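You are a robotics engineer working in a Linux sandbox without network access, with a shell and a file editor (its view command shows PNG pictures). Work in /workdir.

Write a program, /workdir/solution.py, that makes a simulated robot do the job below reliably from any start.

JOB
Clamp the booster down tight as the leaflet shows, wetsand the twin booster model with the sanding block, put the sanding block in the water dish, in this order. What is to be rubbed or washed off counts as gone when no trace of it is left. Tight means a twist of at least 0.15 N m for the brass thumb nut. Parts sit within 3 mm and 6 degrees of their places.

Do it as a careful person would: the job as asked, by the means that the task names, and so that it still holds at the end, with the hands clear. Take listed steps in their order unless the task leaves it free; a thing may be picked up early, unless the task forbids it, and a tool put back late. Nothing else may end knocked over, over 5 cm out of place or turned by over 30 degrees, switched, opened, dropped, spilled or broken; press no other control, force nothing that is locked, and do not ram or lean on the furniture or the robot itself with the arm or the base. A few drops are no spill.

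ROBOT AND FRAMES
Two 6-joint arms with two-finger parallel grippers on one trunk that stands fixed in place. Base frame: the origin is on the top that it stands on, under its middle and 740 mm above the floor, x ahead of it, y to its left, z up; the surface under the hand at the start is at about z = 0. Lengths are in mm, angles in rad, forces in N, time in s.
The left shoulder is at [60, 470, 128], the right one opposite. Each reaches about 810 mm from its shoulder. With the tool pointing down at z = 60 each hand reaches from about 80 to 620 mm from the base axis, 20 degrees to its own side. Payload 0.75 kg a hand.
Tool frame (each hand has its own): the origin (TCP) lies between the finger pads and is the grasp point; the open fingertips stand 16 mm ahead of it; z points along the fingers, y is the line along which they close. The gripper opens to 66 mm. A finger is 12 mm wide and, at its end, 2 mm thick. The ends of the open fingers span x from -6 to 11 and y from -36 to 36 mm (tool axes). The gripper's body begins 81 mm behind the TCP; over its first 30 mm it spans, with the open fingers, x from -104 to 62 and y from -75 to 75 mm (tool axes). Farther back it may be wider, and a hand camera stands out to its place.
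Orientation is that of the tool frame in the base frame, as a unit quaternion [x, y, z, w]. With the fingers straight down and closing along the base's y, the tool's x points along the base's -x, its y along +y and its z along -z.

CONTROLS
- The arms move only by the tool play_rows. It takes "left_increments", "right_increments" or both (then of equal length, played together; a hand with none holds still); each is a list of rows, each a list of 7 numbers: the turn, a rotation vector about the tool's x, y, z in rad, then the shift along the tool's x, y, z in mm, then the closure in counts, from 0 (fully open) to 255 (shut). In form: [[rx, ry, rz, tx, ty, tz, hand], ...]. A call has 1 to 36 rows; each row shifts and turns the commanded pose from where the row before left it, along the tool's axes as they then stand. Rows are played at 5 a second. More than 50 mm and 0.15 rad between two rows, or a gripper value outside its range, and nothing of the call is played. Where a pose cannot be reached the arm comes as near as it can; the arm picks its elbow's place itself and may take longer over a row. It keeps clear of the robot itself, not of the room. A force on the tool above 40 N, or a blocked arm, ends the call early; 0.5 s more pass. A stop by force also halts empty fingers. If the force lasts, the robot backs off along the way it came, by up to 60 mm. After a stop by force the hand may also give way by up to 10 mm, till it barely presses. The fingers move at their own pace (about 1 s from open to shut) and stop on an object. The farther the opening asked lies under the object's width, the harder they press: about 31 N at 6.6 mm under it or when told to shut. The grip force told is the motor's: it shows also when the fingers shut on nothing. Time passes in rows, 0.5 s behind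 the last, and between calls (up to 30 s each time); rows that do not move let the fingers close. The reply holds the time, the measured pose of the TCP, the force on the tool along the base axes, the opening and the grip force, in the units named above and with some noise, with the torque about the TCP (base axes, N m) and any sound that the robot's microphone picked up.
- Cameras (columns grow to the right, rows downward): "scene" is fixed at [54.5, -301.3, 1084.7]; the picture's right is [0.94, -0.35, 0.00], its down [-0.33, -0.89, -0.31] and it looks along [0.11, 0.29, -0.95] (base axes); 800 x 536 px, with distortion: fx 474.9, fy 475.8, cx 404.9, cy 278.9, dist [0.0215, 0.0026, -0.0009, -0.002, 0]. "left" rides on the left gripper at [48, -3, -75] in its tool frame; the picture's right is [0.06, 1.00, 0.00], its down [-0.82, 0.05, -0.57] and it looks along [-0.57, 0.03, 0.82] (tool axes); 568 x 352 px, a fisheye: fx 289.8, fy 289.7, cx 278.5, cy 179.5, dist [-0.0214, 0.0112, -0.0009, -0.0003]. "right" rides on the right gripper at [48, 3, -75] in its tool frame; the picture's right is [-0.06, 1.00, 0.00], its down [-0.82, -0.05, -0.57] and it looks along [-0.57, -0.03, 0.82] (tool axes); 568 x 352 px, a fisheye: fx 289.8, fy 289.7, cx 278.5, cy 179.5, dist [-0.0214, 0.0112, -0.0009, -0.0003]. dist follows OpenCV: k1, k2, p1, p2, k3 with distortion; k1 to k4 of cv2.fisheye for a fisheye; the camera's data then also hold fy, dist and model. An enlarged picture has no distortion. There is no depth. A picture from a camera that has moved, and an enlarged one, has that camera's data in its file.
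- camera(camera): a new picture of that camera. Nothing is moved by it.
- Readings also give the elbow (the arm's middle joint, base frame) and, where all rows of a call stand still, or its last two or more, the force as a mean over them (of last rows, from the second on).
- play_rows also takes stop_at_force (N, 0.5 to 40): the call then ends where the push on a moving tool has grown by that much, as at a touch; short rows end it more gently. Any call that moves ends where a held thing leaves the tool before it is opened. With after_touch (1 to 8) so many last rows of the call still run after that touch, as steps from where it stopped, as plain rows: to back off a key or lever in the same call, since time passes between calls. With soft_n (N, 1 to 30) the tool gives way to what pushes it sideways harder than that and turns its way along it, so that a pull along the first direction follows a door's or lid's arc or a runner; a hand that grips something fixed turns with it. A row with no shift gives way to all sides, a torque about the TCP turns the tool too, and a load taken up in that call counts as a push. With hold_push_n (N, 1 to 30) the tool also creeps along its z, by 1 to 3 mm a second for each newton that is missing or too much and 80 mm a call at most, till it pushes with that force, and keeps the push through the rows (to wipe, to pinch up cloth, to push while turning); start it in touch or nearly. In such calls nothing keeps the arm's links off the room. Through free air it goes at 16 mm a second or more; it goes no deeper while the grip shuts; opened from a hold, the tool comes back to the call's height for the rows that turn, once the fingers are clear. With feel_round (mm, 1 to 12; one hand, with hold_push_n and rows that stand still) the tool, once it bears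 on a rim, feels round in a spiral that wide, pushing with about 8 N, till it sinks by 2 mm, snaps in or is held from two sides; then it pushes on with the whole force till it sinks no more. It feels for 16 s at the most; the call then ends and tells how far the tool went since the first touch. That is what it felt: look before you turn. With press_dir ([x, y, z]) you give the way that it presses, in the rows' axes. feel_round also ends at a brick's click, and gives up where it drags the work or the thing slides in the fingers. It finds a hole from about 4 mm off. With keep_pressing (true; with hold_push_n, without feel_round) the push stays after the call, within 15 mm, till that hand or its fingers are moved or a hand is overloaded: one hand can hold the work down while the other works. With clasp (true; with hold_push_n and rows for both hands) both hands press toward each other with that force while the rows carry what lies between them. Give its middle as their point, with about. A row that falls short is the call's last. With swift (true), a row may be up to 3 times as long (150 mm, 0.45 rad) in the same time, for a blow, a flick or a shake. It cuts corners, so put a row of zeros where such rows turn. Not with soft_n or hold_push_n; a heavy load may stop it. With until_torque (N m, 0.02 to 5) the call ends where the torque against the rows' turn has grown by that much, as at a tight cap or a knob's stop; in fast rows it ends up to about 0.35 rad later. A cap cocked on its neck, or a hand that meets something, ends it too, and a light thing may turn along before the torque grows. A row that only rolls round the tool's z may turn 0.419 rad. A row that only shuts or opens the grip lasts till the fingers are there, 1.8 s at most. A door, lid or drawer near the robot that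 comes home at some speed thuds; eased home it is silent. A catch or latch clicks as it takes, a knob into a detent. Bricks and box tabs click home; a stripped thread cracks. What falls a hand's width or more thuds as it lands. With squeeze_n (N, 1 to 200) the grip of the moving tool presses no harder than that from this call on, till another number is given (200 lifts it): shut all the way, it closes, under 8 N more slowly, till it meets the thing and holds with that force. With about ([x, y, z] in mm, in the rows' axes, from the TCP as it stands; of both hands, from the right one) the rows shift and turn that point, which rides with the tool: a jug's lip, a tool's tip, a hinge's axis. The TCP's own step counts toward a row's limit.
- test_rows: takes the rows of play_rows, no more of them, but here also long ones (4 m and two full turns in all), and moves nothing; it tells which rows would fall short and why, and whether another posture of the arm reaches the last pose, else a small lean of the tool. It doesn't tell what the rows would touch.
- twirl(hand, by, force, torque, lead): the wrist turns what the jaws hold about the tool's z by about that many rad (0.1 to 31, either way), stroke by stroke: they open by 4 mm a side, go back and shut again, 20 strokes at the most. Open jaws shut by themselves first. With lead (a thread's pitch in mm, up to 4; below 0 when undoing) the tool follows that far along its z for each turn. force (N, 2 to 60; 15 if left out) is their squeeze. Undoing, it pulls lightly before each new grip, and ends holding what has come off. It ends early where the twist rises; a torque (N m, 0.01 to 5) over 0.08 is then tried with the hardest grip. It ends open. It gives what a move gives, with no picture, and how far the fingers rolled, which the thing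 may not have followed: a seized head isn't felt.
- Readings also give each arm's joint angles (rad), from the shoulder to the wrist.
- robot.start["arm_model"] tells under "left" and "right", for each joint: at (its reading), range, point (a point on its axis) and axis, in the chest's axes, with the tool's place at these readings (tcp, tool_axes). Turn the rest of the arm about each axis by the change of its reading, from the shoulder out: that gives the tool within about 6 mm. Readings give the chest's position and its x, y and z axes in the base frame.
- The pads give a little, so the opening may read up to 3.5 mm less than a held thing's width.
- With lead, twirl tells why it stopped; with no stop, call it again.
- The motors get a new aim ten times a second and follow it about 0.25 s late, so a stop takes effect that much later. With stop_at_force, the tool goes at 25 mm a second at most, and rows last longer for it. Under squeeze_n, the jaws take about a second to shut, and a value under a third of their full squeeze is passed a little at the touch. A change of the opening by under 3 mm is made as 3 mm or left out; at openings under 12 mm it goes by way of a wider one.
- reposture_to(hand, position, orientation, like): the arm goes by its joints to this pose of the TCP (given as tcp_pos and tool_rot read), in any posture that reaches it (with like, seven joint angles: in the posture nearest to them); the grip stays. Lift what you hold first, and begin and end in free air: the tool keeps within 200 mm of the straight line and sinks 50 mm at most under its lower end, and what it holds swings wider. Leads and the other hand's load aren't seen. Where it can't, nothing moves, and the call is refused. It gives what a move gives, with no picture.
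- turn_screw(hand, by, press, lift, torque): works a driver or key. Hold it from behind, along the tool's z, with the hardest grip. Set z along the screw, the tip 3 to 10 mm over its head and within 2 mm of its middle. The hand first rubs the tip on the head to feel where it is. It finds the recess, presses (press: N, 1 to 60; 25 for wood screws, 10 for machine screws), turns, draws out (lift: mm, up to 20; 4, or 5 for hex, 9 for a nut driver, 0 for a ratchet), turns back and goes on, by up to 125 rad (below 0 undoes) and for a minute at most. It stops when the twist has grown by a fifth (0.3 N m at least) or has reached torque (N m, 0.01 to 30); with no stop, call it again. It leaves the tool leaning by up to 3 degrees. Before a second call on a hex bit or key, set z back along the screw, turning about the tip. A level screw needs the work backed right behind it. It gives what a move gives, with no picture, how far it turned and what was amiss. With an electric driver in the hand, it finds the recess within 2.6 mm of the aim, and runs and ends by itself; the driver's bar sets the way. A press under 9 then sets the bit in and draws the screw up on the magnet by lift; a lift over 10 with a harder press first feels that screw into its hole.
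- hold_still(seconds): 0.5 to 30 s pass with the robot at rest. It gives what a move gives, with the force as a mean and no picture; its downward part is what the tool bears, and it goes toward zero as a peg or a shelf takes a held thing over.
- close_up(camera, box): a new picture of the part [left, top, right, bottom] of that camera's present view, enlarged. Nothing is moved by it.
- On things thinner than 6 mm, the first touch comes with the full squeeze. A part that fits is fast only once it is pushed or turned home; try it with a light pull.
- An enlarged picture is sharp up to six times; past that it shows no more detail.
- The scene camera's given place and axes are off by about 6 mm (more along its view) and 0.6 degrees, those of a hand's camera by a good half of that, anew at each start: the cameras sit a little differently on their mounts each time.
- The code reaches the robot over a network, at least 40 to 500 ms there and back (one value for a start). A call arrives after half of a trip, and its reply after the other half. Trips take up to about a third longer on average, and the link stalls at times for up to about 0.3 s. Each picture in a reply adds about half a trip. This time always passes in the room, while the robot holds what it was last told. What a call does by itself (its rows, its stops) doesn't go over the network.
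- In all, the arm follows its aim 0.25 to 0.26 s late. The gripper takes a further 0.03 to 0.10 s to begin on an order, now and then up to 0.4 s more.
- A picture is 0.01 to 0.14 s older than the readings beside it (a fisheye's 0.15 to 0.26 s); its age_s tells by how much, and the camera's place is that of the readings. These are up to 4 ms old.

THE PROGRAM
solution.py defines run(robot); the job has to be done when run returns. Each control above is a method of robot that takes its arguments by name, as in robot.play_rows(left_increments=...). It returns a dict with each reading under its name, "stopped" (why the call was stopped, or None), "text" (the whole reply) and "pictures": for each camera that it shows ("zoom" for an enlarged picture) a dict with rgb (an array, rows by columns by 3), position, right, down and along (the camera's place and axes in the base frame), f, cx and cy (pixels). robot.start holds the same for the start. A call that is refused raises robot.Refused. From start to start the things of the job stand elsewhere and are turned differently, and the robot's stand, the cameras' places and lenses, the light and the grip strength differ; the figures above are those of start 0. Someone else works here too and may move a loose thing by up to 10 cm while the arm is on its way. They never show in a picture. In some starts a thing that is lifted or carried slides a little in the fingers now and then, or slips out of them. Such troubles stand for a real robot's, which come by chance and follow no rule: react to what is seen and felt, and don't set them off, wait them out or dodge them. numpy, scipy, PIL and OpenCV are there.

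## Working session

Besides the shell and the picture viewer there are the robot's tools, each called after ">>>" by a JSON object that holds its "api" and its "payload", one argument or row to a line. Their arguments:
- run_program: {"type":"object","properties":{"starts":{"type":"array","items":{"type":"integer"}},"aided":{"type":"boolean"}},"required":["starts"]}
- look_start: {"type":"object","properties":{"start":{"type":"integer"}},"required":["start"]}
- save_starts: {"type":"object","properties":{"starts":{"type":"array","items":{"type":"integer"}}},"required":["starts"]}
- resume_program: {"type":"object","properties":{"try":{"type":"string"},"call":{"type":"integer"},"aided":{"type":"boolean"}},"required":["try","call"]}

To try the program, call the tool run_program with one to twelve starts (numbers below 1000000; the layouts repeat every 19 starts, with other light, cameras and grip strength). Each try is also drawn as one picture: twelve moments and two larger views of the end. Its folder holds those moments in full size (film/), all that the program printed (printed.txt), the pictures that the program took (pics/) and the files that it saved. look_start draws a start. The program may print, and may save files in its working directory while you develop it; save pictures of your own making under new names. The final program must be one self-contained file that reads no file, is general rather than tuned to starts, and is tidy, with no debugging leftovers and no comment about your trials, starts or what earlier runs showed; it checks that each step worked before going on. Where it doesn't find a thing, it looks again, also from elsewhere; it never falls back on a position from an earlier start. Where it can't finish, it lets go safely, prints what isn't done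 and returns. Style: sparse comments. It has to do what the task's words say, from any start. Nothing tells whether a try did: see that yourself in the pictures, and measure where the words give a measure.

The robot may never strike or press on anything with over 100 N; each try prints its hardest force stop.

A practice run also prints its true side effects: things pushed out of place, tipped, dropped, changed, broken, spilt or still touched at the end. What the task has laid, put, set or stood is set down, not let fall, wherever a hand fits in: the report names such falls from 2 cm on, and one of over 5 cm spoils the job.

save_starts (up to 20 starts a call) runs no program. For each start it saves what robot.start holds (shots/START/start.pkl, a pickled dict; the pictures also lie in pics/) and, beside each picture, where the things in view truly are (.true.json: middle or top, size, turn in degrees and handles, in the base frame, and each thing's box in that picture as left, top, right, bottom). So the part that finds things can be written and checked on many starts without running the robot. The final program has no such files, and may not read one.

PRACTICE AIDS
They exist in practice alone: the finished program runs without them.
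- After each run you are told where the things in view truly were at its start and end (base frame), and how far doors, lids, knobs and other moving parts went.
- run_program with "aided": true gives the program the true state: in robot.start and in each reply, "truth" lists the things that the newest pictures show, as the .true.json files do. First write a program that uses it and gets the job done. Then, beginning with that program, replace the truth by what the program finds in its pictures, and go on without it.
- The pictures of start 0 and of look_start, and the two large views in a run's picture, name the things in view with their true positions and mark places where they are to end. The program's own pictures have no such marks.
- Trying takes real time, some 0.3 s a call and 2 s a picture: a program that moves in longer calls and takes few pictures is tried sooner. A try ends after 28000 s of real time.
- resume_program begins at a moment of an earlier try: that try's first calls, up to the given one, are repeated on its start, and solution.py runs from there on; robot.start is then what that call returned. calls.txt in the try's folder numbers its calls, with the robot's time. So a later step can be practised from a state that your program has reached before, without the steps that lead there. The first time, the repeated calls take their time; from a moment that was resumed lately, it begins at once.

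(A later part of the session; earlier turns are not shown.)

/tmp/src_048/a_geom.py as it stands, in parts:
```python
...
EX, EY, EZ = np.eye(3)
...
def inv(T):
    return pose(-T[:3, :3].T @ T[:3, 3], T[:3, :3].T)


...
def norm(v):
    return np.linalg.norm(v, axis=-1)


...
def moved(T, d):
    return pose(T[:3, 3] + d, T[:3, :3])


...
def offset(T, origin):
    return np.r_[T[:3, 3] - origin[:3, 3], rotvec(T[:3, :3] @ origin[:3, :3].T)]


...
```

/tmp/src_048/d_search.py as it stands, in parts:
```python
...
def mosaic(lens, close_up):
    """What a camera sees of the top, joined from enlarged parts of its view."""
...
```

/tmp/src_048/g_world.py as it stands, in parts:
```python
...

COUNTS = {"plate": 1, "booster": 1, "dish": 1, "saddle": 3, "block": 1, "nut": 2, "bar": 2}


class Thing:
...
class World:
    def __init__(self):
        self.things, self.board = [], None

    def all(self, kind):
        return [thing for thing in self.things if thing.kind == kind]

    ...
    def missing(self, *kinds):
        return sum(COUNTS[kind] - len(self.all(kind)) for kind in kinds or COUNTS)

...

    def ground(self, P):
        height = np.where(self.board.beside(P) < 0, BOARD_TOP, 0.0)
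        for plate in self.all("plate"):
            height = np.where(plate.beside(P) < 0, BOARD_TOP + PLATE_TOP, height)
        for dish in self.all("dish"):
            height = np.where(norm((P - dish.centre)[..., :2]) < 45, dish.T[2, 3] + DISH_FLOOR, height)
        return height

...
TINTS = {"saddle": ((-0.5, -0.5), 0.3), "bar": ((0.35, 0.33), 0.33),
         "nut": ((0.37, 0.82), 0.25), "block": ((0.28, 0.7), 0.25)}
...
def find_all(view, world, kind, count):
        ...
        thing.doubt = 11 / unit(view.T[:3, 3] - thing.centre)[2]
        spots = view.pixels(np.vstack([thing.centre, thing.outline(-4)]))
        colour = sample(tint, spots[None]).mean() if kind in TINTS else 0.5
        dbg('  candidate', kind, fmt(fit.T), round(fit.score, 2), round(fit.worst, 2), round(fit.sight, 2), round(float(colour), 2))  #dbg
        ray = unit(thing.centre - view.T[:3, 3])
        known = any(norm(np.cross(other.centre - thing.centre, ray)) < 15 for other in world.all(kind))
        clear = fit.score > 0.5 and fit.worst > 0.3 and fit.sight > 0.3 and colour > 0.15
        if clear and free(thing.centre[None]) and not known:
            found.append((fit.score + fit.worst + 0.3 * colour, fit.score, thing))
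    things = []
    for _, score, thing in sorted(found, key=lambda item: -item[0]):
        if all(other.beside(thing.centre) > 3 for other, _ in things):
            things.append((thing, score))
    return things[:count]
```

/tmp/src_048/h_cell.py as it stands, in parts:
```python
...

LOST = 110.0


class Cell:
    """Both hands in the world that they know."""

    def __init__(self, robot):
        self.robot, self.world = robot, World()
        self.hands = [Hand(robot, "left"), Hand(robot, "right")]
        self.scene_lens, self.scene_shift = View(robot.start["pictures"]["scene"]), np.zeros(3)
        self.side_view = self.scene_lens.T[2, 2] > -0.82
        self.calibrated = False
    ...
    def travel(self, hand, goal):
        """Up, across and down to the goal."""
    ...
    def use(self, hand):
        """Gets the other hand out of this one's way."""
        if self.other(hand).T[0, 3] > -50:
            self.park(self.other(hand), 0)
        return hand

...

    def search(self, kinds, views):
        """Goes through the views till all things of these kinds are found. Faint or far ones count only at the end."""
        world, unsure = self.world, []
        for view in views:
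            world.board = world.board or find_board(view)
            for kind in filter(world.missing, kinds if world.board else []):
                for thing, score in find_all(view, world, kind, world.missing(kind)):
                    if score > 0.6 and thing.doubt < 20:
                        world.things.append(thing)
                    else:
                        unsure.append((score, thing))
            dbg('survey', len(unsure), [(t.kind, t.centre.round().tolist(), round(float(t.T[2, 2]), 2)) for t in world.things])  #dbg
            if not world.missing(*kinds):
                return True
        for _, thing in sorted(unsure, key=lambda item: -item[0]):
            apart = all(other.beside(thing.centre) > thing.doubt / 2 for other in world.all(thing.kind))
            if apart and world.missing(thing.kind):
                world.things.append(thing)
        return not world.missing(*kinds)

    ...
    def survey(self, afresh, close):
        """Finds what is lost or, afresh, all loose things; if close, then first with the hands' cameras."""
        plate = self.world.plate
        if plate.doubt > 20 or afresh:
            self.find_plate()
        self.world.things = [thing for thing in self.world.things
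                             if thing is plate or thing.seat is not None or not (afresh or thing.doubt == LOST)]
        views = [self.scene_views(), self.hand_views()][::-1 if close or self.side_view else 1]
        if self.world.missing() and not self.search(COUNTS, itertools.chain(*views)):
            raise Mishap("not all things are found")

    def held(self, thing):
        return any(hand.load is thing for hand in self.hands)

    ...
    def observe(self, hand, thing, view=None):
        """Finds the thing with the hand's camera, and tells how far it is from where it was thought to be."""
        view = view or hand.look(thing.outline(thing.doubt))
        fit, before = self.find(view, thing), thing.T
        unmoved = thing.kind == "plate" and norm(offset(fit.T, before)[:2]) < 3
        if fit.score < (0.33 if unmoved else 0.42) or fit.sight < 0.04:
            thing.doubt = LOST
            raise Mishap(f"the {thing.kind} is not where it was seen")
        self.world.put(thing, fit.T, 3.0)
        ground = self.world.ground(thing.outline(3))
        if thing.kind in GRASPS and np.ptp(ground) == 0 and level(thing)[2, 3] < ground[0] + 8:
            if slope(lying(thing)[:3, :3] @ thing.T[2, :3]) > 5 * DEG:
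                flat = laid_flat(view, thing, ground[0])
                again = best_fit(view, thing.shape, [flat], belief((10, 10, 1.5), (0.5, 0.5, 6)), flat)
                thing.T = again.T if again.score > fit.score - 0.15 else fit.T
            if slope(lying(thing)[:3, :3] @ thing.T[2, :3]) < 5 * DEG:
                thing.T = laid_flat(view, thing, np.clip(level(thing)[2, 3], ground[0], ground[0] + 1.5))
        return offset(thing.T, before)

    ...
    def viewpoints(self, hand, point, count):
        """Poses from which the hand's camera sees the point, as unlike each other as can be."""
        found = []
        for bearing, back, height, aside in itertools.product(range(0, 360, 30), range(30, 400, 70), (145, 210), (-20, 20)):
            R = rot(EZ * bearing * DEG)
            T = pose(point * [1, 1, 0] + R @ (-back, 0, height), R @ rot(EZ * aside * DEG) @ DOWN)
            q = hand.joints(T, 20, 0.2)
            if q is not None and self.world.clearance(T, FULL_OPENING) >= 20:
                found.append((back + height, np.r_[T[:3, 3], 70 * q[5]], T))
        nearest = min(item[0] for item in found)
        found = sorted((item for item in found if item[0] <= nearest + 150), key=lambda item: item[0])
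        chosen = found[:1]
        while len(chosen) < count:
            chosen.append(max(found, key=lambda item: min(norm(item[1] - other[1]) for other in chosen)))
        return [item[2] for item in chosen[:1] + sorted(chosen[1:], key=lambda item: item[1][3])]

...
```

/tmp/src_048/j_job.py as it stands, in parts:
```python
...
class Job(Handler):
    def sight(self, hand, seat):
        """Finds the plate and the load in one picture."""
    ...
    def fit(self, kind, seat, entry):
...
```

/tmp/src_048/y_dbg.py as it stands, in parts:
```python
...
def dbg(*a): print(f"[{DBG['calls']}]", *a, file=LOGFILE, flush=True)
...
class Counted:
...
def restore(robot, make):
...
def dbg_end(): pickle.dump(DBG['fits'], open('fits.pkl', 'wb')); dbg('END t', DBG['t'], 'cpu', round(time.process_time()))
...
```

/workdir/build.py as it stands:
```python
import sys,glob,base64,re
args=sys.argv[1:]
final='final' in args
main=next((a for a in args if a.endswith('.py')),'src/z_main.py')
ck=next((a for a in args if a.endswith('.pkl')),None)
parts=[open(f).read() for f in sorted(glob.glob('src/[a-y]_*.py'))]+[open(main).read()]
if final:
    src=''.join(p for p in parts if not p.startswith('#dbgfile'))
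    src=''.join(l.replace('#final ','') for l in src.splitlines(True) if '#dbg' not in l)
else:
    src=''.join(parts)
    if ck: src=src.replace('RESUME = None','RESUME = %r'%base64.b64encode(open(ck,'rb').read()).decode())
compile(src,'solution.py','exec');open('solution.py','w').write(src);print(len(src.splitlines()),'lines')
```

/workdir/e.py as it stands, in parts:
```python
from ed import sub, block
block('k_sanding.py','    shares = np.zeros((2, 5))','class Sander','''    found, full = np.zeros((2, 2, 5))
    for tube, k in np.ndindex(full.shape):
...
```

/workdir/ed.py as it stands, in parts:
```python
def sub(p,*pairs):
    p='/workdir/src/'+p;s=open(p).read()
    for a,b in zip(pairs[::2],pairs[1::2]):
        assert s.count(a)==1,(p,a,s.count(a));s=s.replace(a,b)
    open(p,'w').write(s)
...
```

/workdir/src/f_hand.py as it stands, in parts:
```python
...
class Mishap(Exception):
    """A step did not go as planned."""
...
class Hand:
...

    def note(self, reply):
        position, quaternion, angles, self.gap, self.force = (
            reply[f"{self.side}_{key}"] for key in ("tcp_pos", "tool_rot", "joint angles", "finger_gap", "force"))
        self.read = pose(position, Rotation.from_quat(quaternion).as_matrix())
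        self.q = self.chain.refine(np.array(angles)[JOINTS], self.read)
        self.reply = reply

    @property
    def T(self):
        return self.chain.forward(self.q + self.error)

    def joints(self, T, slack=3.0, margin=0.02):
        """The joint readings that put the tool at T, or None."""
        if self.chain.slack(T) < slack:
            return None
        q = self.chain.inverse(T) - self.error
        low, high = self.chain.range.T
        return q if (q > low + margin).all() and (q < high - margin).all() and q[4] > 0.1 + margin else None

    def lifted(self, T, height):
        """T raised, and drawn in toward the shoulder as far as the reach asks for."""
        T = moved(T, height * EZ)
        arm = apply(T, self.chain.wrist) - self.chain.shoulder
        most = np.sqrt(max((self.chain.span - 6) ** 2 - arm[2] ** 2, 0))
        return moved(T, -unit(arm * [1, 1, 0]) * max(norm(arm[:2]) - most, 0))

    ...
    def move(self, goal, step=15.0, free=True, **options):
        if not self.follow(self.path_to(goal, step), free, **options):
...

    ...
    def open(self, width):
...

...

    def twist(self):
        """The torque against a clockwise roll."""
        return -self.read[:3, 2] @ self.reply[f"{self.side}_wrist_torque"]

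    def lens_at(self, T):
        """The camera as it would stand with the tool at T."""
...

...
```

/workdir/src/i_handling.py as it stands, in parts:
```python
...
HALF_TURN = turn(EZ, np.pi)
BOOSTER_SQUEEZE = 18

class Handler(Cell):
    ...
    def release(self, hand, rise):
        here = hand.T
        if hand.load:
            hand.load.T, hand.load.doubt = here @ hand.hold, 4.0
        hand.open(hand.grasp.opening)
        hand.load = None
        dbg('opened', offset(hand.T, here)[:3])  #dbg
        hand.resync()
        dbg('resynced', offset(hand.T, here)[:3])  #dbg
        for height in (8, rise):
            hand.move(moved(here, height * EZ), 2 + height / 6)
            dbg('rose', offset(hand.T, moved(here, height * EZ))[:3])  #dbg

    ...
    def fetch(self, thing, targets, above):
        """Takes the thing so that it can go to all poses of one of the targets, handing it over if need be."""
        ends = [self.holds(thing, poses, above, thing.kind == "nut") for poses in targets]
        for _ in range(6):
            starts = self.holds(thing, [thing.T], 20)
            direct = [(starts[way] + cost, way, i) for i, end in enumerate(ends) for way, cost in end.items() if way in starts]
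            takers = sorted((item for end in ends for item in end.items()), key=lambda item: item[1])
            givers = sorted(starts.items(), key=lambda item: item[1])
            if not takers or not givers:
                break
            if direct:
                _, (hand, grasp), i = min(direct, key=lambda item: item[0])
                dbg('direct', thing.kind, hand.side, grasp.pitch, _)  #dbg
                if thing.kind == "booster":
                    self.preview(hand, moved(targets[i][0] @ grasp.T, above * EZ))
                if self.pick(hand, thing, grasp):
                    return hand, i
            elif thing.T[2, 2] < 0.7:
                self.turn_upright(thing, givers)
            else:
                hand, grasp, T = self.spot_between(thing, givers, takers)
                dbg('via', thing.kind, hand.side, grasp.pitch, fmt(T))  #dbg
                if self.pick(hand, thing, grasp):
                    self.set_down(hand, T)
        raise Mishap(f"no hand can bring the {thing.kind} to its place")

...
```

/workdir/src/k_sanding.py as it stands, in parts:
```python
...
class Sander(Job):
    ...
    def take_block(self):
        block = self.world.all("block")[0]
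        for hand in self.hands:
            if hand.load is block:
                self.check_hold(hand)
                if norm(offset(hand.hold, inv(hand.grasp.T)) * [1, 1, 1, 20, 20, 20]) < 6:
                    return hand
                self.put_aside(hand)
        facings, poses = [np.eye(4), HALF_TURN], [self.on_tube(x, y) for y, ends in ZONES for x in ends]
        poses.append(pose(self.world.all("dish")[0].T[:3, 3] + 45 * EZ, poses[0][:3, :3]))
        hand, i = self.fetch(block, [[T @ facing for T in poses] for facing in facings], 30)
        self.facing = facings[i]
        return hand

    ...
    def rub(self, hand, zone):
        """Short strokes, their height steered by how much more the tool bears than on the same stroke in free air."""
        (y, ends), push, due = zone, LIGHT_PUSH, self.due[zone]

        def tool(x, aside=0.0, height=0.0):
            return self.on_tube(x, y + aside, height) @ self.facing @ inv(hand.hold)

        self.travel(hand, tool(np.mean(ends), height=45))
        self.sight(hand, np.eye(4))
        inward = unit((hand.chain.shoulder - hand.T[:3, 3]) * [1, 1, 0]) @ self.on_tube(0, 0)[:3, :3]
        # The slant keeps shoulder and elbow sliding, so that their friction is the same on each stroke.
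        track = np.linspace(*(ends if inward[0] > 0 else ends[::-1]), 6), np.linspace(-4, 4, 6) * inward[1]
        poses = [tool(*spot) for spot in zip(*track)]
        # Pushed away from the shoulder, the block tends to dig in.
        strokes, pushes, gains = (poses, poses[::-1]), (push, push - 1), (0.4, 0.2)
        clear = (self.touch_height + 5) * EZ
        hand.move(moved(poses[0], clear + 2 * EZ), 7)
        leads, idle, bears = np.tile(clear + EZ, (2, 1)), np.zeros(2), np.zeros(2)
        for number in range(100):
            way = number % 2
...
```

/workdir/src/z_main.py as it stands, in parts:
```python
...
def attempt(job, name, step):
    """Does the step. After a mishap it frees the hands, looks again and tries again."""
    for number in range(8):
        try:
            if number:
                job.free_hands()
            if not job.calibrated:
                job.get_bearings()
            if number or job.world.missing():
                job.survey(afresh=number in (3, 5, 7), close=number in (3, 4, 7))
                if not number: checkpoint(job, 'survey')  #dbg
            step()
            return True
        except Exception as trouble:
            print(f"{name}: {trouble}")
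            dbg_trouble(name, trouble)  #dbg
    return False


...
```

```bash
cd /workdir && grep -n "" runs/048_start400/log.txt | awk -F'[][]' '{n=$2+0; if (n>=640 && n<=830) print}' | cut -c1-150 | grep -v "candidate \(nut\|dish\|block\)" | head -70
```

```text
397:[651]   candidate bar [ 189.1 -209.3   13.4] ypr[89.3 -9.6 -1.9] 0.5 0.28 0.77 0.53
398:[651]   candidate bar [ 155.  -168.5   12. ] ypr[-0.8 -2.2  3. ] 0.33 0.29 0.67 0.49
399:[651]   candidate bar [ 209.  -403.     6.5] ypr[179.9  13.7  -0.3] 0.61 0.31 0.63 0.47
400:[651]   candidate bar [ 243.1 -455.3    2.4] ypr[89.8  6.6  0.9] 0.46 0.04 0.67 0.87
401:[651]   candidate bar [179.8 -81.4   9.6] ypr[-2.5 -3.4 -2.2] 0.35 0.19 0.66 0.63
402:[651] survey 1 [('plate', [277.0, -150.0, 50.0], 1.0), ('booster', [277.0, -150.0, 50.0], 1.0), ('saddle', [182.0, -151.0, 30.0], 1.0), ('saddle',
408:[662] survey 1 [('plate', [277.0, -150.0, 50.0], 1.0), ('booster', [277.0, -150.0, 50.0], 1.0), ('saddle', [182.0, -151.0, 30.0], 1.0), ('saddle',
414:[675] survey 2 [('plate', [277.0, -150.0, 50.0], 1.0), ('booster', [277.0, -150.0, 50.0], 1.0), ('saddle', [182.0, -151.0, 30.0], 1.0), ('saddle',
420:[686] survey 2 [('plate', [277.0, -150.0, 50.0], 1.0), ('booster', [277.0, -150.0, 50.0], 1.0), ('saddle', [182.0, -151.0, 30.0], 1.0), ('saddle',
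426:[697] survey 2 [('plate', [277.0, -150.0, 50.0], 1.0), ('booster', [277.0, -150.0, 50.0], 1.0), ('saddle', [182.0, -151.0, 30.0], 1.0), ('saddle',
427:[697] via bar right 10 [ 260. -280.    8.] ypr[90.  0.  0.]
428:[702] fit bar 0.52/0.54 [ 194.5 -399.3    5.6] ypr[179.8   6.8  -0.3] moved [-14.3   3.7  -1.2]
429:[702] MISHAP fitting a bar Mishap('no hand can bring the bar to its place') 
430:[706] MISHAP fitting a bar Mishap('no hand can bring the bar to its place') 
431:[715] fit plate 0.57/0.39 [ 277.  -150.1    7.1] ypr[ 0.6 -0.5  0.3] moved [-0.   0.1  0.1]
446:[733]   candidate bar [207.  311.7  -1.9] ypr[-179.9   14.7    0. ] 0.54 0.44 0.67 0.55
447:[733]   candidate bar [209.7 263.1 -12.2] ypr[-180.    14.9    1.4] 0.52 0.28 0.67 0.47
448:[733]   candidate bar [241.7 345.    7.4] ypr[89.8  7.8 -1.1] 0.49 0.27 0.67 0.46
449:[733]   candidate bar [209.3 285.2 -11.6] ypr[-179.8   14.4    3.1] 0.58 0.32 0.67 0.47
450:[733]   candidate bar [287.5 497.6   1.4] ypr[ 23.1 -14.8   1.6] 0.29 0.28 0.44 0.52
451:[733] survey 1 [('plate', [277.0, -150.0, 50.0], 1.0), ('booster', [277.0, -150.0, 50.0], 1.0), ('saddle', [182.0, -151.0, 31.0], 1.0), ('saddle',
465:[751]   candidate bar [ 189. -209.   13.] ypr[89.6 -9.5 -1.5] 0.5 0.28 0.77 0.53
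466:[751]   candidate bar [ 158.3 -169.9   12.3] ypr[173.9   5.1  -1.7] 0.34 0.29 0.67 0.48
467:[751]   candidate bar [ 208.7 -402.7    6.8] ypr[180.   13.6  -0.7] 0.61 0.3 0.63 0.47
468:[751]   candidate bar [ 244.2 -435.3    5.2] ypr[90.7 -7.4 -3.5] 0.41 0.27 0.67 0.43
469:[751]   candidate bar [181.  -83.   10.7] ypr[-2.9 -7.5 -3.6] 0.35 0.2 0.66 0.62
470:[751] survey 1 [('plate', [277.0, -150.0, 50.0], 1.0), ('booster', [277.0, -150.0, 50.0], 1.0), ('saddle', [182.0, -151.0, 31.0], 1.0), ('saddle',
476:[762]   candidate bar [134.8 126.2  -1.8] ypr[ 1.5 -0.2 -1.7] 0.67 0.6 0.77 0.67
477:[762]   candidate bar [440.2 463.5  -2.8] ypr[94.   0.1  2.6] 0.35 0.17 0.81 0.34
478:[762]   candidate bar [ 145.5 -181.    22.8] ypr[-2.7  6.1  2.9] 0.39 0.23 0.77 0.39
479:[762]   candidate bar [103.3  88.8  -0.2] ypr[92.9  4.8 -1.9] 0.52 0.34 0.66 0.78
480:[762]   candidate bar [162.5  92.5   7.8] ypr[93.   4.7  2.3] 0.5 0.27 0.66 0.79
481:[762] survey 1 [('plate', [277.0, -150.0, 50.0], 1.0), ('booster', [277.0, -150.0, 50.0], 1.0), ('saddle', [182.0, -151.0, 31.0], 1.0), ('saddle',
487:[775] survey 2 [('plate', [277.0, -150.0, 50.0], 1.0), ('booster', [277.0, -150.0, 50.0], 1.0), ('saddle', [182.0, -151.0, 31.0], 1.0), ('saddle',
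493:[786] survey 2 [('plate', [277.0, -150.0, 50.0], 1.0), ('booster', [277.0, -150.0, 50.0], 1.0), ('saddle', [182.0, -151.0, 31.0], 1.0), ('saddle',
499:[797] survey 2 [('plate', [277.0, -150.0, 50.0], 1.0), ('booster', [277.0, -150.0, 50.0], 1.0), ('saddle', [182.0, -151.0, 31.0], 1.0), ('saddle',
500:[797] direct bar right -10 6.471312477573671
501:[802] fit bar 0.85/0.61 [136.1 127.9   2.6] ypr[-0.  -0.3  0.1] moved [-1.5  1.7  1.3]
502:[804] fit bar 0.80/0.60 [136.  128.    2.8] ypr[ 0.  -0.1 -0.6] moved [-0.  -0.4  1.3]
503:[810] settle 4 [ 0.8  1.5  3.8  0.9 -0.1 -0.3]
504:[811] r {'stop_at_force': 12} at [135.2 130.4  34.3] f [-0.5, 1.6, 1.8] gap 29.9 
505:[813] shut 13.3 30.8 [-0.9 -1.9 -3.6]
506:[816] fit bar 0.82/0.50 hold [-1.7  0.  -4.5 -0.5 -1.2  0.1]
507:[820] fit bar 0.84/0.50 hold [-0.9 -0.1 -0.4  0.  -0.7 -0.3]
508:[820] fit plate 0.59/0.13 [ 277.6 -150.9    5.8] ypr[ 1.4 -1.2  0.1] moved [ 0.6 -0.8 -1.3]
509:[822] fit bar 0.87/0.50 hold [-1.  -0.1 -0.4 -0.  -0.7 -0.3]
510:[822] fit plate 0.56/0.17 [ 277.3 -151.     6. ] ypr[ 1.3 -1.4  0.1] moved [-0.3 -0.1  0.2]
511:[825] settle 2 [-0.3 -0.3 -0.1  0.  -0.   0.1]
512:[826] r {'hold_push_n': 5} at [ 369.8 -148.4  109.9] f [0.2, -1.1, 2.5] gap 13.3 
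513:[826] pressed [-0.3 -0.3 22.8 -0.1 -0.1 -0.1]
514:[827] r {'hold_push_n': 5} at [ 370.  -148.4   90.9] f [-0.5, -0.8, 2.7] gap 13.3 
515:[827] pressed [-0.2 -0.4  3.8 -0.3 -0.1 -0.2]
516:[828] opened [ 0.3  0.5 -0.2]
517:[829] resynced [-1.8 -0.6 -1.3]
518:[830] rose [-0.9  0.6 -0.4]
```

```bash
cd /workdir && grep -n "MISHAP sanding" runs/048_start402/log.txt; n=$(grep -n "MISHAP sanding" runs/048_start402/log.txt | head -1 | cut -d: -f1); sed -n "$((n-40)),$((n+3))p" runs/048_start402/log.txt | cut -c1-200; grep -h "fit block.*hold" runs/04[4-8]*/log.txt | python -c "
import sys,re,numpy as np
v=np.array([np.array(re.search(r'hold \[(.*?)\]',l)[1].split(),float) for l in sys.stdin])
n=np.linalg.norm(v*[1,1,1,20/57,20/57,20/57],axis=1)
print(len(n),np.percentile(n,[50,75,90,95,99]).round(1),np.sort(n)[-25:].round(1))"
```

```text
492:[819] MISHAP sanding Mishap('the right arm was stopped on its way') 
[765] rub 13 1 bears -0.1 miss [-0.4 -1.  -4.2] lead [0.  0.  5.1] 3600
[766] rub 14 1 bears -0.3 miss [ 1.7 -0.8 -5.1] lead [1.  0.2 6.3] 3600
[767] rub 15 1 bears 0.3 miss [ 0.5  0.7 -3.8] lead [0.2 0.3 3.9] 3600
[768] rub 16 1 bears -0.1 miss [-2.   0.1 -2.9] lead [0.2 0.3 5.1] 3600
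[769] rub 17 1 bears 1.2 miss [ 0.5  1.7 -2.8] lead [0.4 1.  3. ] 3561
[770] rub 18 1 bears -0.2 miss [ 0.1 -1.2 -3.8] lead [ 0.2 -0.2  4.1] 3561
[771] rub 19 1 bears 1.5 miss [ 1.3 -1.  -2.6] lead [1.  0.6 2.8] 3515
[772] rub 20 1 bears 0.4 miss [ 1.1  0.4 -2.8] lead [ 0.7 -0.1  3.1] 3501
[773] rub 21 1 bears 0.7 miss [-0.8 -1.1 -2.9] lead [0.6 0.1 2.2] 3501
[774] rub 22 1 bears 2.1 miss [-2.9  0.2 -2.9] lead [-0.5  0.   1.9] 3435
[775] rub 23 1 bears 2.8 miss [ 2.7 -2.  -2.7] lead [ 1.7 -0.7  2.2] 3346
[776] rub 24 1 bears 2.0 miss [-1.3 -0.1 -2.9] lead [-1.  -0.   1.2] 3281
[777] rub 25 1 bears 2.9 miss [ 1.1  0.5 -2.8] lead [ 2.2 -0.5  2.2] 3188
[778] rub 26 1 bears 2.7 miss [-1.4  0.2 -2.9] lead [-1.6  0.1  0.8] 3100
[779] rub 27 1 bears 3.0 miss [ 2.5 -0.2 -2.7] lead [ 3.1 -0.6  2.3] 3006
[780] rub 28 3 bears 3.5 miss [-1.6  0.7 -3.1] lead [-2.2  0.4  0.7] 2689
[781] rub 29 3 bears 0.1 miss [-2.3  1.  -2.8] lead [ 2.2 -0.2  1.8] 2574
[782] rub 30 3 bears 3.0 miss [-2.4 -0.4 -2.8] lead [-3.2  0.2  0.5] 2376
[783] rub 31 3 bears 3.4 miss [ 1.5 -0.9 -2.6] lead [ 2.8 -0.6  1.9] 2061
[784] rub 32 3 bears 4.0 miss [-1.1  1.3 -3.1] lead [-3.6  0.7  0.6] 1715
[785] rub 33 3 bears 3.2 miss [ 1.6  0.4 -2.6] lead [ 3.5 -0.4  2. ] 1391
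[786] rub 34 3 bears 2.9 miss [ 1.3 -2.1 -2.9] lead [-3.1 -0.1  0.3] 1104
[787] rub 35 3 bears 1.6 miss [-1.4  1.  -2.6] lead [ 2.9 -0.   1.8] 911
[788] rub 36 3 bears 4.2 miss [-0.9  0.2 -2.9] lead [-3.4 -0.   0.5] 623
[789] rub 37 3 bears 3.0 miss [ 1.7 -0.5 -2.7] lead [ 3.6 -0.2  1.8] 316
[790] rub 38 3 bears 2.7 miss [ 1.2 -0.4 -2.7] lead [-3.  -0.2  0.1] 48
[791] rub 39 3 bears 3.0 miss [-0.5 -1.5 -2.5] lead [ 3.4 -0.8  1.9] -230
[792] CHECKPOINT zone t 1608.6 cpu 85
[793] fit block 0.93/0.77 hold [-1.  -0.   5.8  0.  -0.6  0.1]
[797] fit block 0.92/0.78 hold [-0.8  0.  13.3  0.1 -0.   0.1]
[797] fit dish 0.70/0.68 [ 280.1 -410.     9.9] ypr[-0.8  0.   0.5] moved [-0.2  0.6  0.2]
[805] fit block 0.87/0.78 hold [-0.8  0.1 13.2 -0.   0.4  0. ]
[805] fit plate 0.94/0.17 [ 314.5 -123.6    7.4] ypr[ 7.6 -0.1  0.5] moved [ 0.5 -0.2  0.1]
[813] rub 6 1 bears -0.3 miss [ 1.3  0.6 -6.3] lead [-2.6  1.2  9.4] 3600
[814] rub 7 1 bears -0.1 miss [ 0.5 -0.1 -4.8] lead [-1.   0.6  6. ] 3600
[815] rub 8 1 bears -0.2 miss [ 0.4 -0.6 -5.8] lead [-2.5  1.   8.2] 3600
[816] rub 9 1 bears 0.2 miss [ 0.5  0.1 -3.7] lead [-0.8  0.7  4.8] 3600
[817] rub 10 1 bears -0.2 miss [ 0.7 -0.4 -4.5] lead [-2.2  0.8  7. ] 3600
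[818] rub 11 1 bears 0.4 miss [-1.7  1.1 -4.1] lead [-1.5  1.1  3.6] 3600
[819] r {} at [354.  -93.3 105.4] f [-0.6, -1.5, -0.5] gap 0.0 stopped in row 3 (right hand): the held thing left the tool; the commanded pose is now the measured one
[819] MISHAP sanding Mishap('the right arm was stopped on its way') 
[830] fit plate 0.80/0.36 [ 312.8 -123.9    7.1] ypr[ 7.5 -0.3 -0.1] moved [-1.7 -0.2 -0.2]
[846]   candidate block [340.3  -3.7  22.5] ypr[ 6.4  3.3 90.1] 0.8 0.79 1.0 0.52
[846]   candidate block [ 449.6 -106.    28.4] ypr[  97.7   -2.9 -101.4] 0.33 0.19 1.0 0.31
549 [ 2.5  4.6  5.7  6.9 10.1] [ 7.2  7.3  7.6  7.7  7.8  8.1  8.1  8.1  8.3  8.8  9.   9.   9.1  9.2
  9.3  9.4  9.6  9.8  9.8 10.4 10.4 10.9 13.2 13.3 13.7]
```

```bash
cd /workdir && cat > /tmp/e2.py <<'EOF'
import sys; sys.path.insert(0,'/workdir')
from ed import sub, block
sub('i_handling.py','BOOSTER_SQUEEZE = 18','BOOSTER_SQUEEZE = 22',
'''            hand.move(moved(here, height * EZ), 2 + height / 6)''','''            hand.move(hand.lifted(here, height), 2 + height / 6)''',
'''        raise Mishap(f"no hand can bring the {thing.kind} to its place")''',
'''        if not self.held(thing):
            self.world.lose(thing)
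        raise Mishap(f"no hand can bring the {thing.kind} to its place")''')
sub('h_cell.py','''LOST = 110.0


class Cell''','''class Cell''',
'''            thing.doubt = LOST
            raise Mishap(f"the {thing.kind} is not where it was seen")''','''            self.world.lose(thing)
            raise Mishap(f"the {thing.kind} is not where it was seen")''',
'''    def search(self, kinds, views):''','''    def near_views(self):
        """A hand looks round the places where the missing things were last seen."""
        for kind, point in self.world.vacated[:-4:-1]:
            if self.world.missing(kind):
                with contextlib.suppress(Mishap):
                    hand = self.use(self.hands[int(point[1] < 0)])
                    self.travel(hand, self.viewpoints(hand, point, 1)[0])
                    yield mosaic(hand.lens_at(hand.T), hand.close_up)

    def search(self, kinds, views):''',
'''itertools.chain(*views)):''','''itertools.chain(*views, self.near_views())):''',
'''        nearest = min(item[0] for item in found)
''','''        if not found:
            raise Mishap(f"the {hand.side} camera cannot be brought there")
        nearest = min(item[0] for item in found)
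''')
sub('g_world.py','''"nut": 2, "bar": 2}
''','''"nut": 2, "bar": 2}
LOST = 110.0
''',
'''        self.things, self.board = [], None

''','''        self.things, self.board, self.vacated = [], None, []

''',
'''    def ground(self, P):''','''    def lose(self, thing):
        """The thing has been moved, or something else was taken for it."""
        thing.doubt = LOST
        self.vacated.append((thing.kind, thing.centre))

    def ground(self, P):''',
'''            found.append((fit.score + fit.worst + 0.3 * colour, fit.score, thing))''',
'''            suspect = 0.2 * any(name == kind and norm((spot - thing.centre)[:2]) < 20 for name, spot in world.vacated)
            score = min(fit.score, fit.worst + 0.15) if kind in TINTS else fit.score
            found.append((fit.score + fit.worst + 0.3 * colour - suspect, score - suspect, thing))''')
sub('k_sanding.py','''                if norm(offset(hand.hold, inv(hand.grasp.T)) * [1, 1, 1, 20, 20, 20]) < 6:''','''                if hand.slid < 6:''',
'''        self.sight(hand, np.eye(4))
''','''        self.sight(hand, np.eye(4))
        if hand.slid > 10:
            raise Mishap("the block has slid in the fingers")
''')
sub('f_hand.py','''    def twist(self):''','''    @property
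    def slid(self):
        """About how far the load sits from where the grasp should hold it."""
        return norm(offset(self.hold, inv(self.grasp.T)) * [1, 1, 1, 20, 20, 20])

    def twist(self):''')
sub('z_main.py','range(8)','range(10)','afresh=number in (3, 5, 7), close=number in (3, 4, 7)','afresh=number in (3, 5, 7, 9), close=number in (3, 4, 7)')
EOF
python /tmp/e2.py && head -8 src/h_cell.py && python build.py final && python lint.py; grep -n "settle\|lifted" src/i_handling.py
```

```text
# ---------------------------------------------------------------- moving about and looking

class Cell:
    """Both hands in the world that they know."""

    def __init__(self, robot):
2163 lines
unused def run
undefined set()
long []
blank [] []
dbg []
56:            self.travel(hand, hand.lifted(thing.T @ grasp.T, 55))
69:        hand.settle(moved(goal, 20 * EZ), 1.0)
83:        hand.move(hand.lifted(hand.T, 30))
105:            hand.move(hand.lifted(here, height), 2 + height / 6)
```

```bash
cd /workdir && ls runs/048_start400/*.pkl && cat > exp_near.py <<'EOF'

def run(robot):
    robot = Counted(robot)
    job = restore(robot, Sander)
    for kind in ("bar", "nut", "block"):
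        thing = job.world.all(kind)[0]
        dbg('was', kind, thing.centre)
        thing.T = moved(thing.T, np.array([40, -60, 0]))
        job.world.lose(thing)
        job.world.things.remove(thing)
        dbg('found', job.search(COUNTS, job.near_views()))
    dbg_end()
EOF
python build.py exp_near.py $(ls runs/048_start400/ck_*.pkl | sort -t_ -k3 -n | head -1)
```

```text
runs/048_start400/ck_1076.pkl
runs/048_start400/ck_1152.pkl
runs/048_start400/ck_1233.pkl
runs/048_start400/ck_1283.pkl
runs/048_start400/ck_1340.pkl
runs/048_start400/ck_1361.pkl
runs/048_start400/ck_139.pkl
runs/048_start400/ck_170.pkl
runs/048_start400/ck_231.pkl
runs/048_start400/ck_293.pkl
runs/048_start400/ck_359.pkl
runs/048_start400/ck_394.pkl
runs/048_start400/ck_832.pkl
runs/048_start400/ck_967.pkl
runs/048_start400/fits.pkl
runs/048_start400/snap_1084.pkl
runs/048_start400/snap_1361.pkl
2234 lines
```

>>> {"api": "resume_program", "payload": {
  "try": "048_start400",
  "call": 139
}}

```text
start 400: the program ran to its end; ended at 327 s after 30 calls; force stops 0; side effects: none; picture: runs/050_start400/film.png
truly, at the start (base frame, mm): cradle plate middle [275.0, -152.0, 51.0], turned 1.0 degrees; twin booster model middle [425.0, 200.0, 24.0], turned -90.0 degrees; blue saddle middle [242.0, 98.0, 19.0], turned -46.0 degrees; blue saddle middle [265.0, 174.0, 19.0], turned -89.0 degrees; blue saddle middle [272.0, 239.0, 19.0], turned -153.0 degrees; orange clamp bar middle [155.0, 215.0, 11.0], turned -32.0 degrees; orange clamp bar middle [243.0, 351.0, 15.0], turned 36.0 degrees; brass thumb nut middle [487.0, 4.0, 16.0], turned -114.0 degrees; brass thumb nut middle [425.0, -386.0, 16.0], turned -151.0 degrees; sanding block middle [120.0, -261.0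, 12.0], turned 139.0 degrees; wet dish top [260.0, -376.0, 13.0], turned -22.0 degrees; sanding board middle [360.0, -50.0, 4.0], turned -90.0 degrees; water dish middle [260.0, -376.0, 24.0], turned -22.0 degrees; cradle leaflet middle [635.0, -50.0, 133.0], turned -90.0 degrees
truly, at the end (base frame, mm): cradle plate middle [275.0, -152.0, 51.0], turned 1.0 degrees; twin booster model middle [425.0, 200.0, 24.0], turned -90.0 degrees; blue saddle middle [242.0, 98.0, 19.0], turned -46.0 degrees; blue saddle middle [265.0, 174.0, 19.0], turned -89.0 degrees; blue saddle middle [272.0, 239.0, 19.0], turned -153.0 degrees; orange clamp bar middle [155.0, 215.0, 11.0], turned -32.0 degrees; orange clamp bar middle [243.0, 351.0, 15.0], turned 36.0 degrees; brass thumb nut middle [425.0, -386.0, 16.0], turned -151.0 degrees; sanding block middle [120.0, -261.0, 12.0], turned 139.0 degrees; wet dish top [260.0, -376.0, 13.0], turned -22.0 degrees; sanding board middle [360.0, -50.0, 4.0], turned -90.0 degrees; cradle leaflet middle [635.0, -50.0, 133.0], turned -90.0 degrees; folded blue t-shirt middle [387.0, 540.0, 31.0], turned -89.0 degrees; folded blue t-shirt middle [397.0, 545.0, 10.0], turned -91.0 degrees; water dish middle [260.0, -376.0, 24.0], turned -22.0 degrees
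```

```bash
cd /workdir && cut -c1-150 runs/050_start400/log.txt; cat runs/050_start400/printed.txt
```

```text
[139] was bar [241.5 353.6  18.7]
[149]   candidate bar [243.9 352.6   4.7] ypr[36.6 -0.3 -5.1] 0.89 0.79 0.72 0.65
[149]   candidate bar [321.8 459.5  -0.3] ypr[89.  -8.3 -4. ] 0.29 0.04 0.78 0.73
[149]   candidate bar [207.  289.5 -31.1] ypr[ 0.3 -2.1 -7.2] 0.53 0.32 0.57 0.42
[149]   candidate bar [256.4 239.7  13.4] ypr[-179.6   10.6    1.6] 0.32 0.3 0.68 0.23
[149]   candidate bar [193.5 -57.3   0. ] ypr[0.2 0.7 1.6] 0.44 0.34 0.65 0.8
[149] survey 0 [('plate', [276.0, -151.0, 50.0], 1.0), ('booster', [423.0, 203.0, 26.0], 1.0), ('saddle', [265.0, 176.0, 18.0], 1.0), ('saddle', [272.
[149] found True
[149] was nut [490.2   4.7  15.2]
[157]   candidate nut [ 426.3 -383.2    8.6] ypr[ 1.5 -0.3 -0.2] 0.67 0.61 0.84 0.44
[157]   candidate nut [405.3 103.9  -1.5] ypr[-0.   3.1  3.7] 0.38 0.35 0.77 0.0
[157]   candidate nut [454.3  96.3   4.8] ypr[  1.1 -13.8   1.5] 0.33 0.26 0.77 0.0
[157]   candidate nut [ 429.1 -433.5    8.2] ypr[ 47.7 -42.   -1.7] 0.43 0.0 0.91 0.05
[157]   candidate nut [ 393.7 -181.    23. ] ypr[-0.8 -3.  -5.8] 0.24 0.16 0.8 0.0
[157] survey 0 [('plate', [276.0, -151.0, 50.0], 1.0), ('booster', [423.0, 203.0, 26.0], 1.0), ('saddle', [265.0, 176.0, 18.0], 1.0), ('saddle', [272.
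[157] found False
[157] was block [ 121.7 -258.9   14.9]
[164]   candidate block [ 121.1 -256.9    0.2] ypr[139.3  -1.7  -2.2] 0.82 0.78 1.0 0.65
[164]   candidate block [ 155.7 -180.8   20.2] ypr[ 93.5 -12.1  -5.7] 0.39 0.3 1.0 0.02
[164]   candidate block [547.3 -95.1  16.4] ypr[108.5  -9.1  88.9] 0.61 0.52 0.44 0.0
[164]   candidate block [ 218.3 -254.    20.9] ypr[ 54.8  -4.2 -17. ] 0.41 0.19 1.0 0.03
[164]   candidate block [ 223.5 -286.2   11.6] ypr[  2.6 -22.4   3.6] 0.37 0.34 1.0 0.02
[164]   candidate nut [ 421.3 -383.     8.6] ypr[-2.5  1.1  1.4] 0.39 0.3 0.85 0.26
[164]   candidate nut [ 552.3 -242.4   13.9] ypr[ -87.5  -86.4 -179.1] 0.51 0.32 0.65 0.01
[164]   candidate nut [ 203.3 -223.3   20.6] ypr[ -0.3 -12.    4.7] 0.22 0.13 0.8 0.01
[164]   candidate nut [ 181.4 -156.9    7.6] ypr[161.2 -87.2 169.8] 0.5 0.2 0.9 0.0
[164]   candidate nut [ 182.6 -173.2   22.1] ypr[-171.6  -89.2  140.4] 0.35 0.18 0.88 0.0
[164] survey 0 [('plate', [276.0, -151.0, 50.0], 1.0), ('booster', [423.0, 203.0, 26.0], 1.0), ('saddle', [265.0, 176.0, 18.0], 1.0), ('saddle', [272.
[169]   candidate nut [ 426.3 -382.9    8.8] ypr[1.9 0.5 0.1] 0.65 0.58 0.84 0.43
[169]   candidate nut [405.3 104.   -1.4] ypr[1.9 3.5 5.8] 0.38 0.35 0.78 0.0
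[169]   candidate nut [453.5  94.8   6. ] ypr[-1.3 -1.7 -3.1] 0.32 0.2 0.83 0.0
[169]   candidate nut [ 390.1 -175.4   41.4] ypr[-0.2 87.7 -1. ] 0.49 0.11 0.91 0.0
[169]   candidate nut [487.  -13.9  19.7] ypr[ 173.6  -72.4 -179.6] 0.47 0.22 0.91 0.0
[169] survey 0 [('plate', [276.0, -151.0, 50.0], 1.0), ('booster', [423.0, 203.0, 26.0], 1.0), ('saddle', [265.0, 176.0, 18.0], 1.0), ('saddle', [272.
[169] found False
[169] END t 325.7 cpu 40
```

```bash
cd /workdir && ls runs/050_start400/pics | grep png; cat runs/050_start400/calls.txt | tail -32 | cut -c1-140
```

```text
164_zoom.png
172_zoom.png
173_zoom.png
174_zoom.png
175_zoom.png
183_zoom.png
184_zoom.png
189_zoom.png
190_zoom.png
191_zoom.png
192_zoom.png
197_zoom.png
198_zoom.png
138 252.3 s close_up
139 252.7 s close_up
140 253.9 s play_rows
141 256.1 s play_rows
142 257.3 s play_rows
143 258.6 s play_rows
144 261.1 s play_rows
145 262.3 s play_rows
146 262.6 s close_up
147 262.9 s close_up
148 263.2 s close_up
149 263.6 s close_up
150 279.8 s play_rows
151 282.4 s play_rows
152 283.6 s play_rows
153 284.8 s play_rows
154 289.6 s play_rows
155 290.8 s play_rows
156 291.0 s close_up
157 291.4 s close_up
158 296.5 s play_rows
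159 300.7 s play_rows
160 301.8 s play_rows
161 302.1 s close_up
162 302.4 s close_up
163 302.7 s close_up
164 303.1 s close_up
165 320.4 s play_rows
166 324.6 s play_rows
167 325.7 s play_rows
168 325.9 s close_up
169 326.3 s close_up
```

```bash
cd /workdir && python -c "
from PIL import Image
ims=[Image.open(f'runs/050_start400/pics/{n}_zoom.png') for n in (183,184)]
print([i.size for i in ims])
W=sum(i.width for i in ims);H=max(i.height for i in ims)
m=Image.new('RGB',(W,H));x=0
for i in ims: m.paste(i,(x,0));x+=i.width
m.thumbnail((1400,700));m.save('v/m.png')"
```

```text
[(568, 568), (568, 568)]
```

View /workdir/v/m.png

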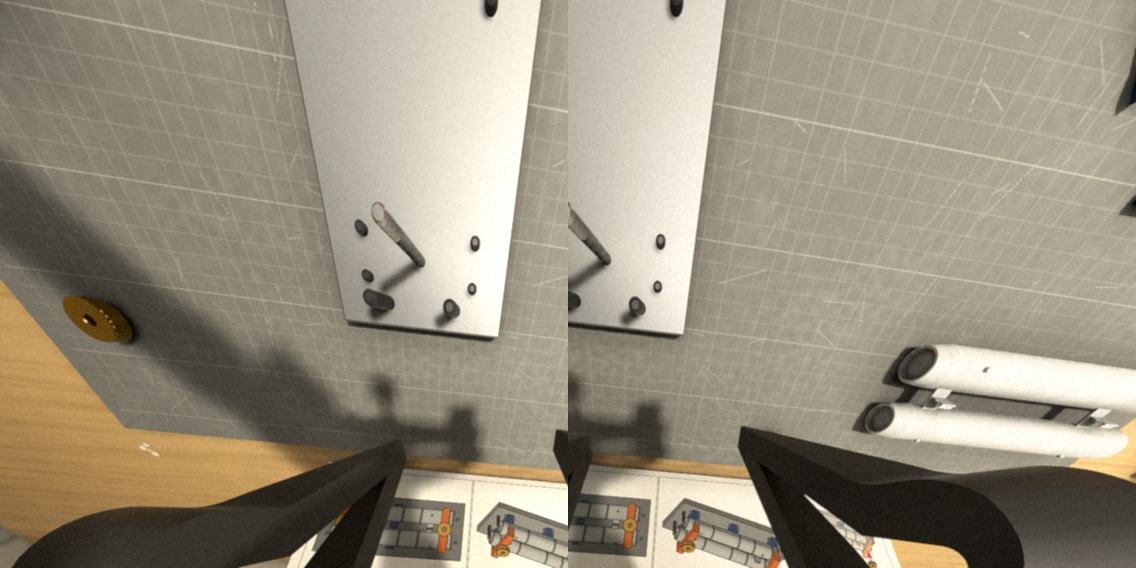

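```bash
cd /workdir && cat > /tmp/e3.py <<'EOF'
import sys; sys.path.insert(0,'/workdir')
from ed import sub, block
sub('h_cell.py','''            if self.world.missing(kind):
                with contextlib.suppress(Mishap):
                    hand = self.use(self.hands[int(point[1] < 0)])
                    self.travel(hand, self.viewpoints(hand, point, 1)[0])
                    yield mosaic(hand.lens_at(hand.T), hand.close_up)
''','''            hand = self.hands[int(point[1] < 0)]
            with contextlib.suppress(Mishap):
                for goal in self.viewpoints(hand, point, 2) if self.world.missing(kind) else []:
                    self.travel(self.use(hand), goal)
                    yield mosaic(hand.lens_at(hand.T), hand.close_up)
''')
EOF
python /tmp/e3.py && python build.py final && python lint.py && cp -r src /tmp/src_051 && head -30 solution.py
```

```text
2163 lines
unused def run
undefined set()
long []
blank [] []
dbg []
"""Assembles the sanding cradle, wet-sands the twin booster and leaves the block in the water dish."""
import contextlib
import copy
import functools
import itertools

import cv2
import numpy as np
from scipy import ndimage
from scipy.optimize import least_squares
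from scipy.spatial import ConvexHull
from scipy.spatial.transform import Rotation

DEG = np.pi / 180
EX, EY, EZ = np.eye(3)


# ---------------------------------------------------------------- poses (4 x 4, mm)

def rot(vec):
    return Rotation.from_rotvec(np.array(vec, float)).as_matrix()


def rotvec(R):
    return Rotation.from_matrix(R[:3, :3]).as_rotvec()


def pose(p=(0, 0, 0), R=None):
    T = np.eye(4)
    T[:3, 3] = p
```

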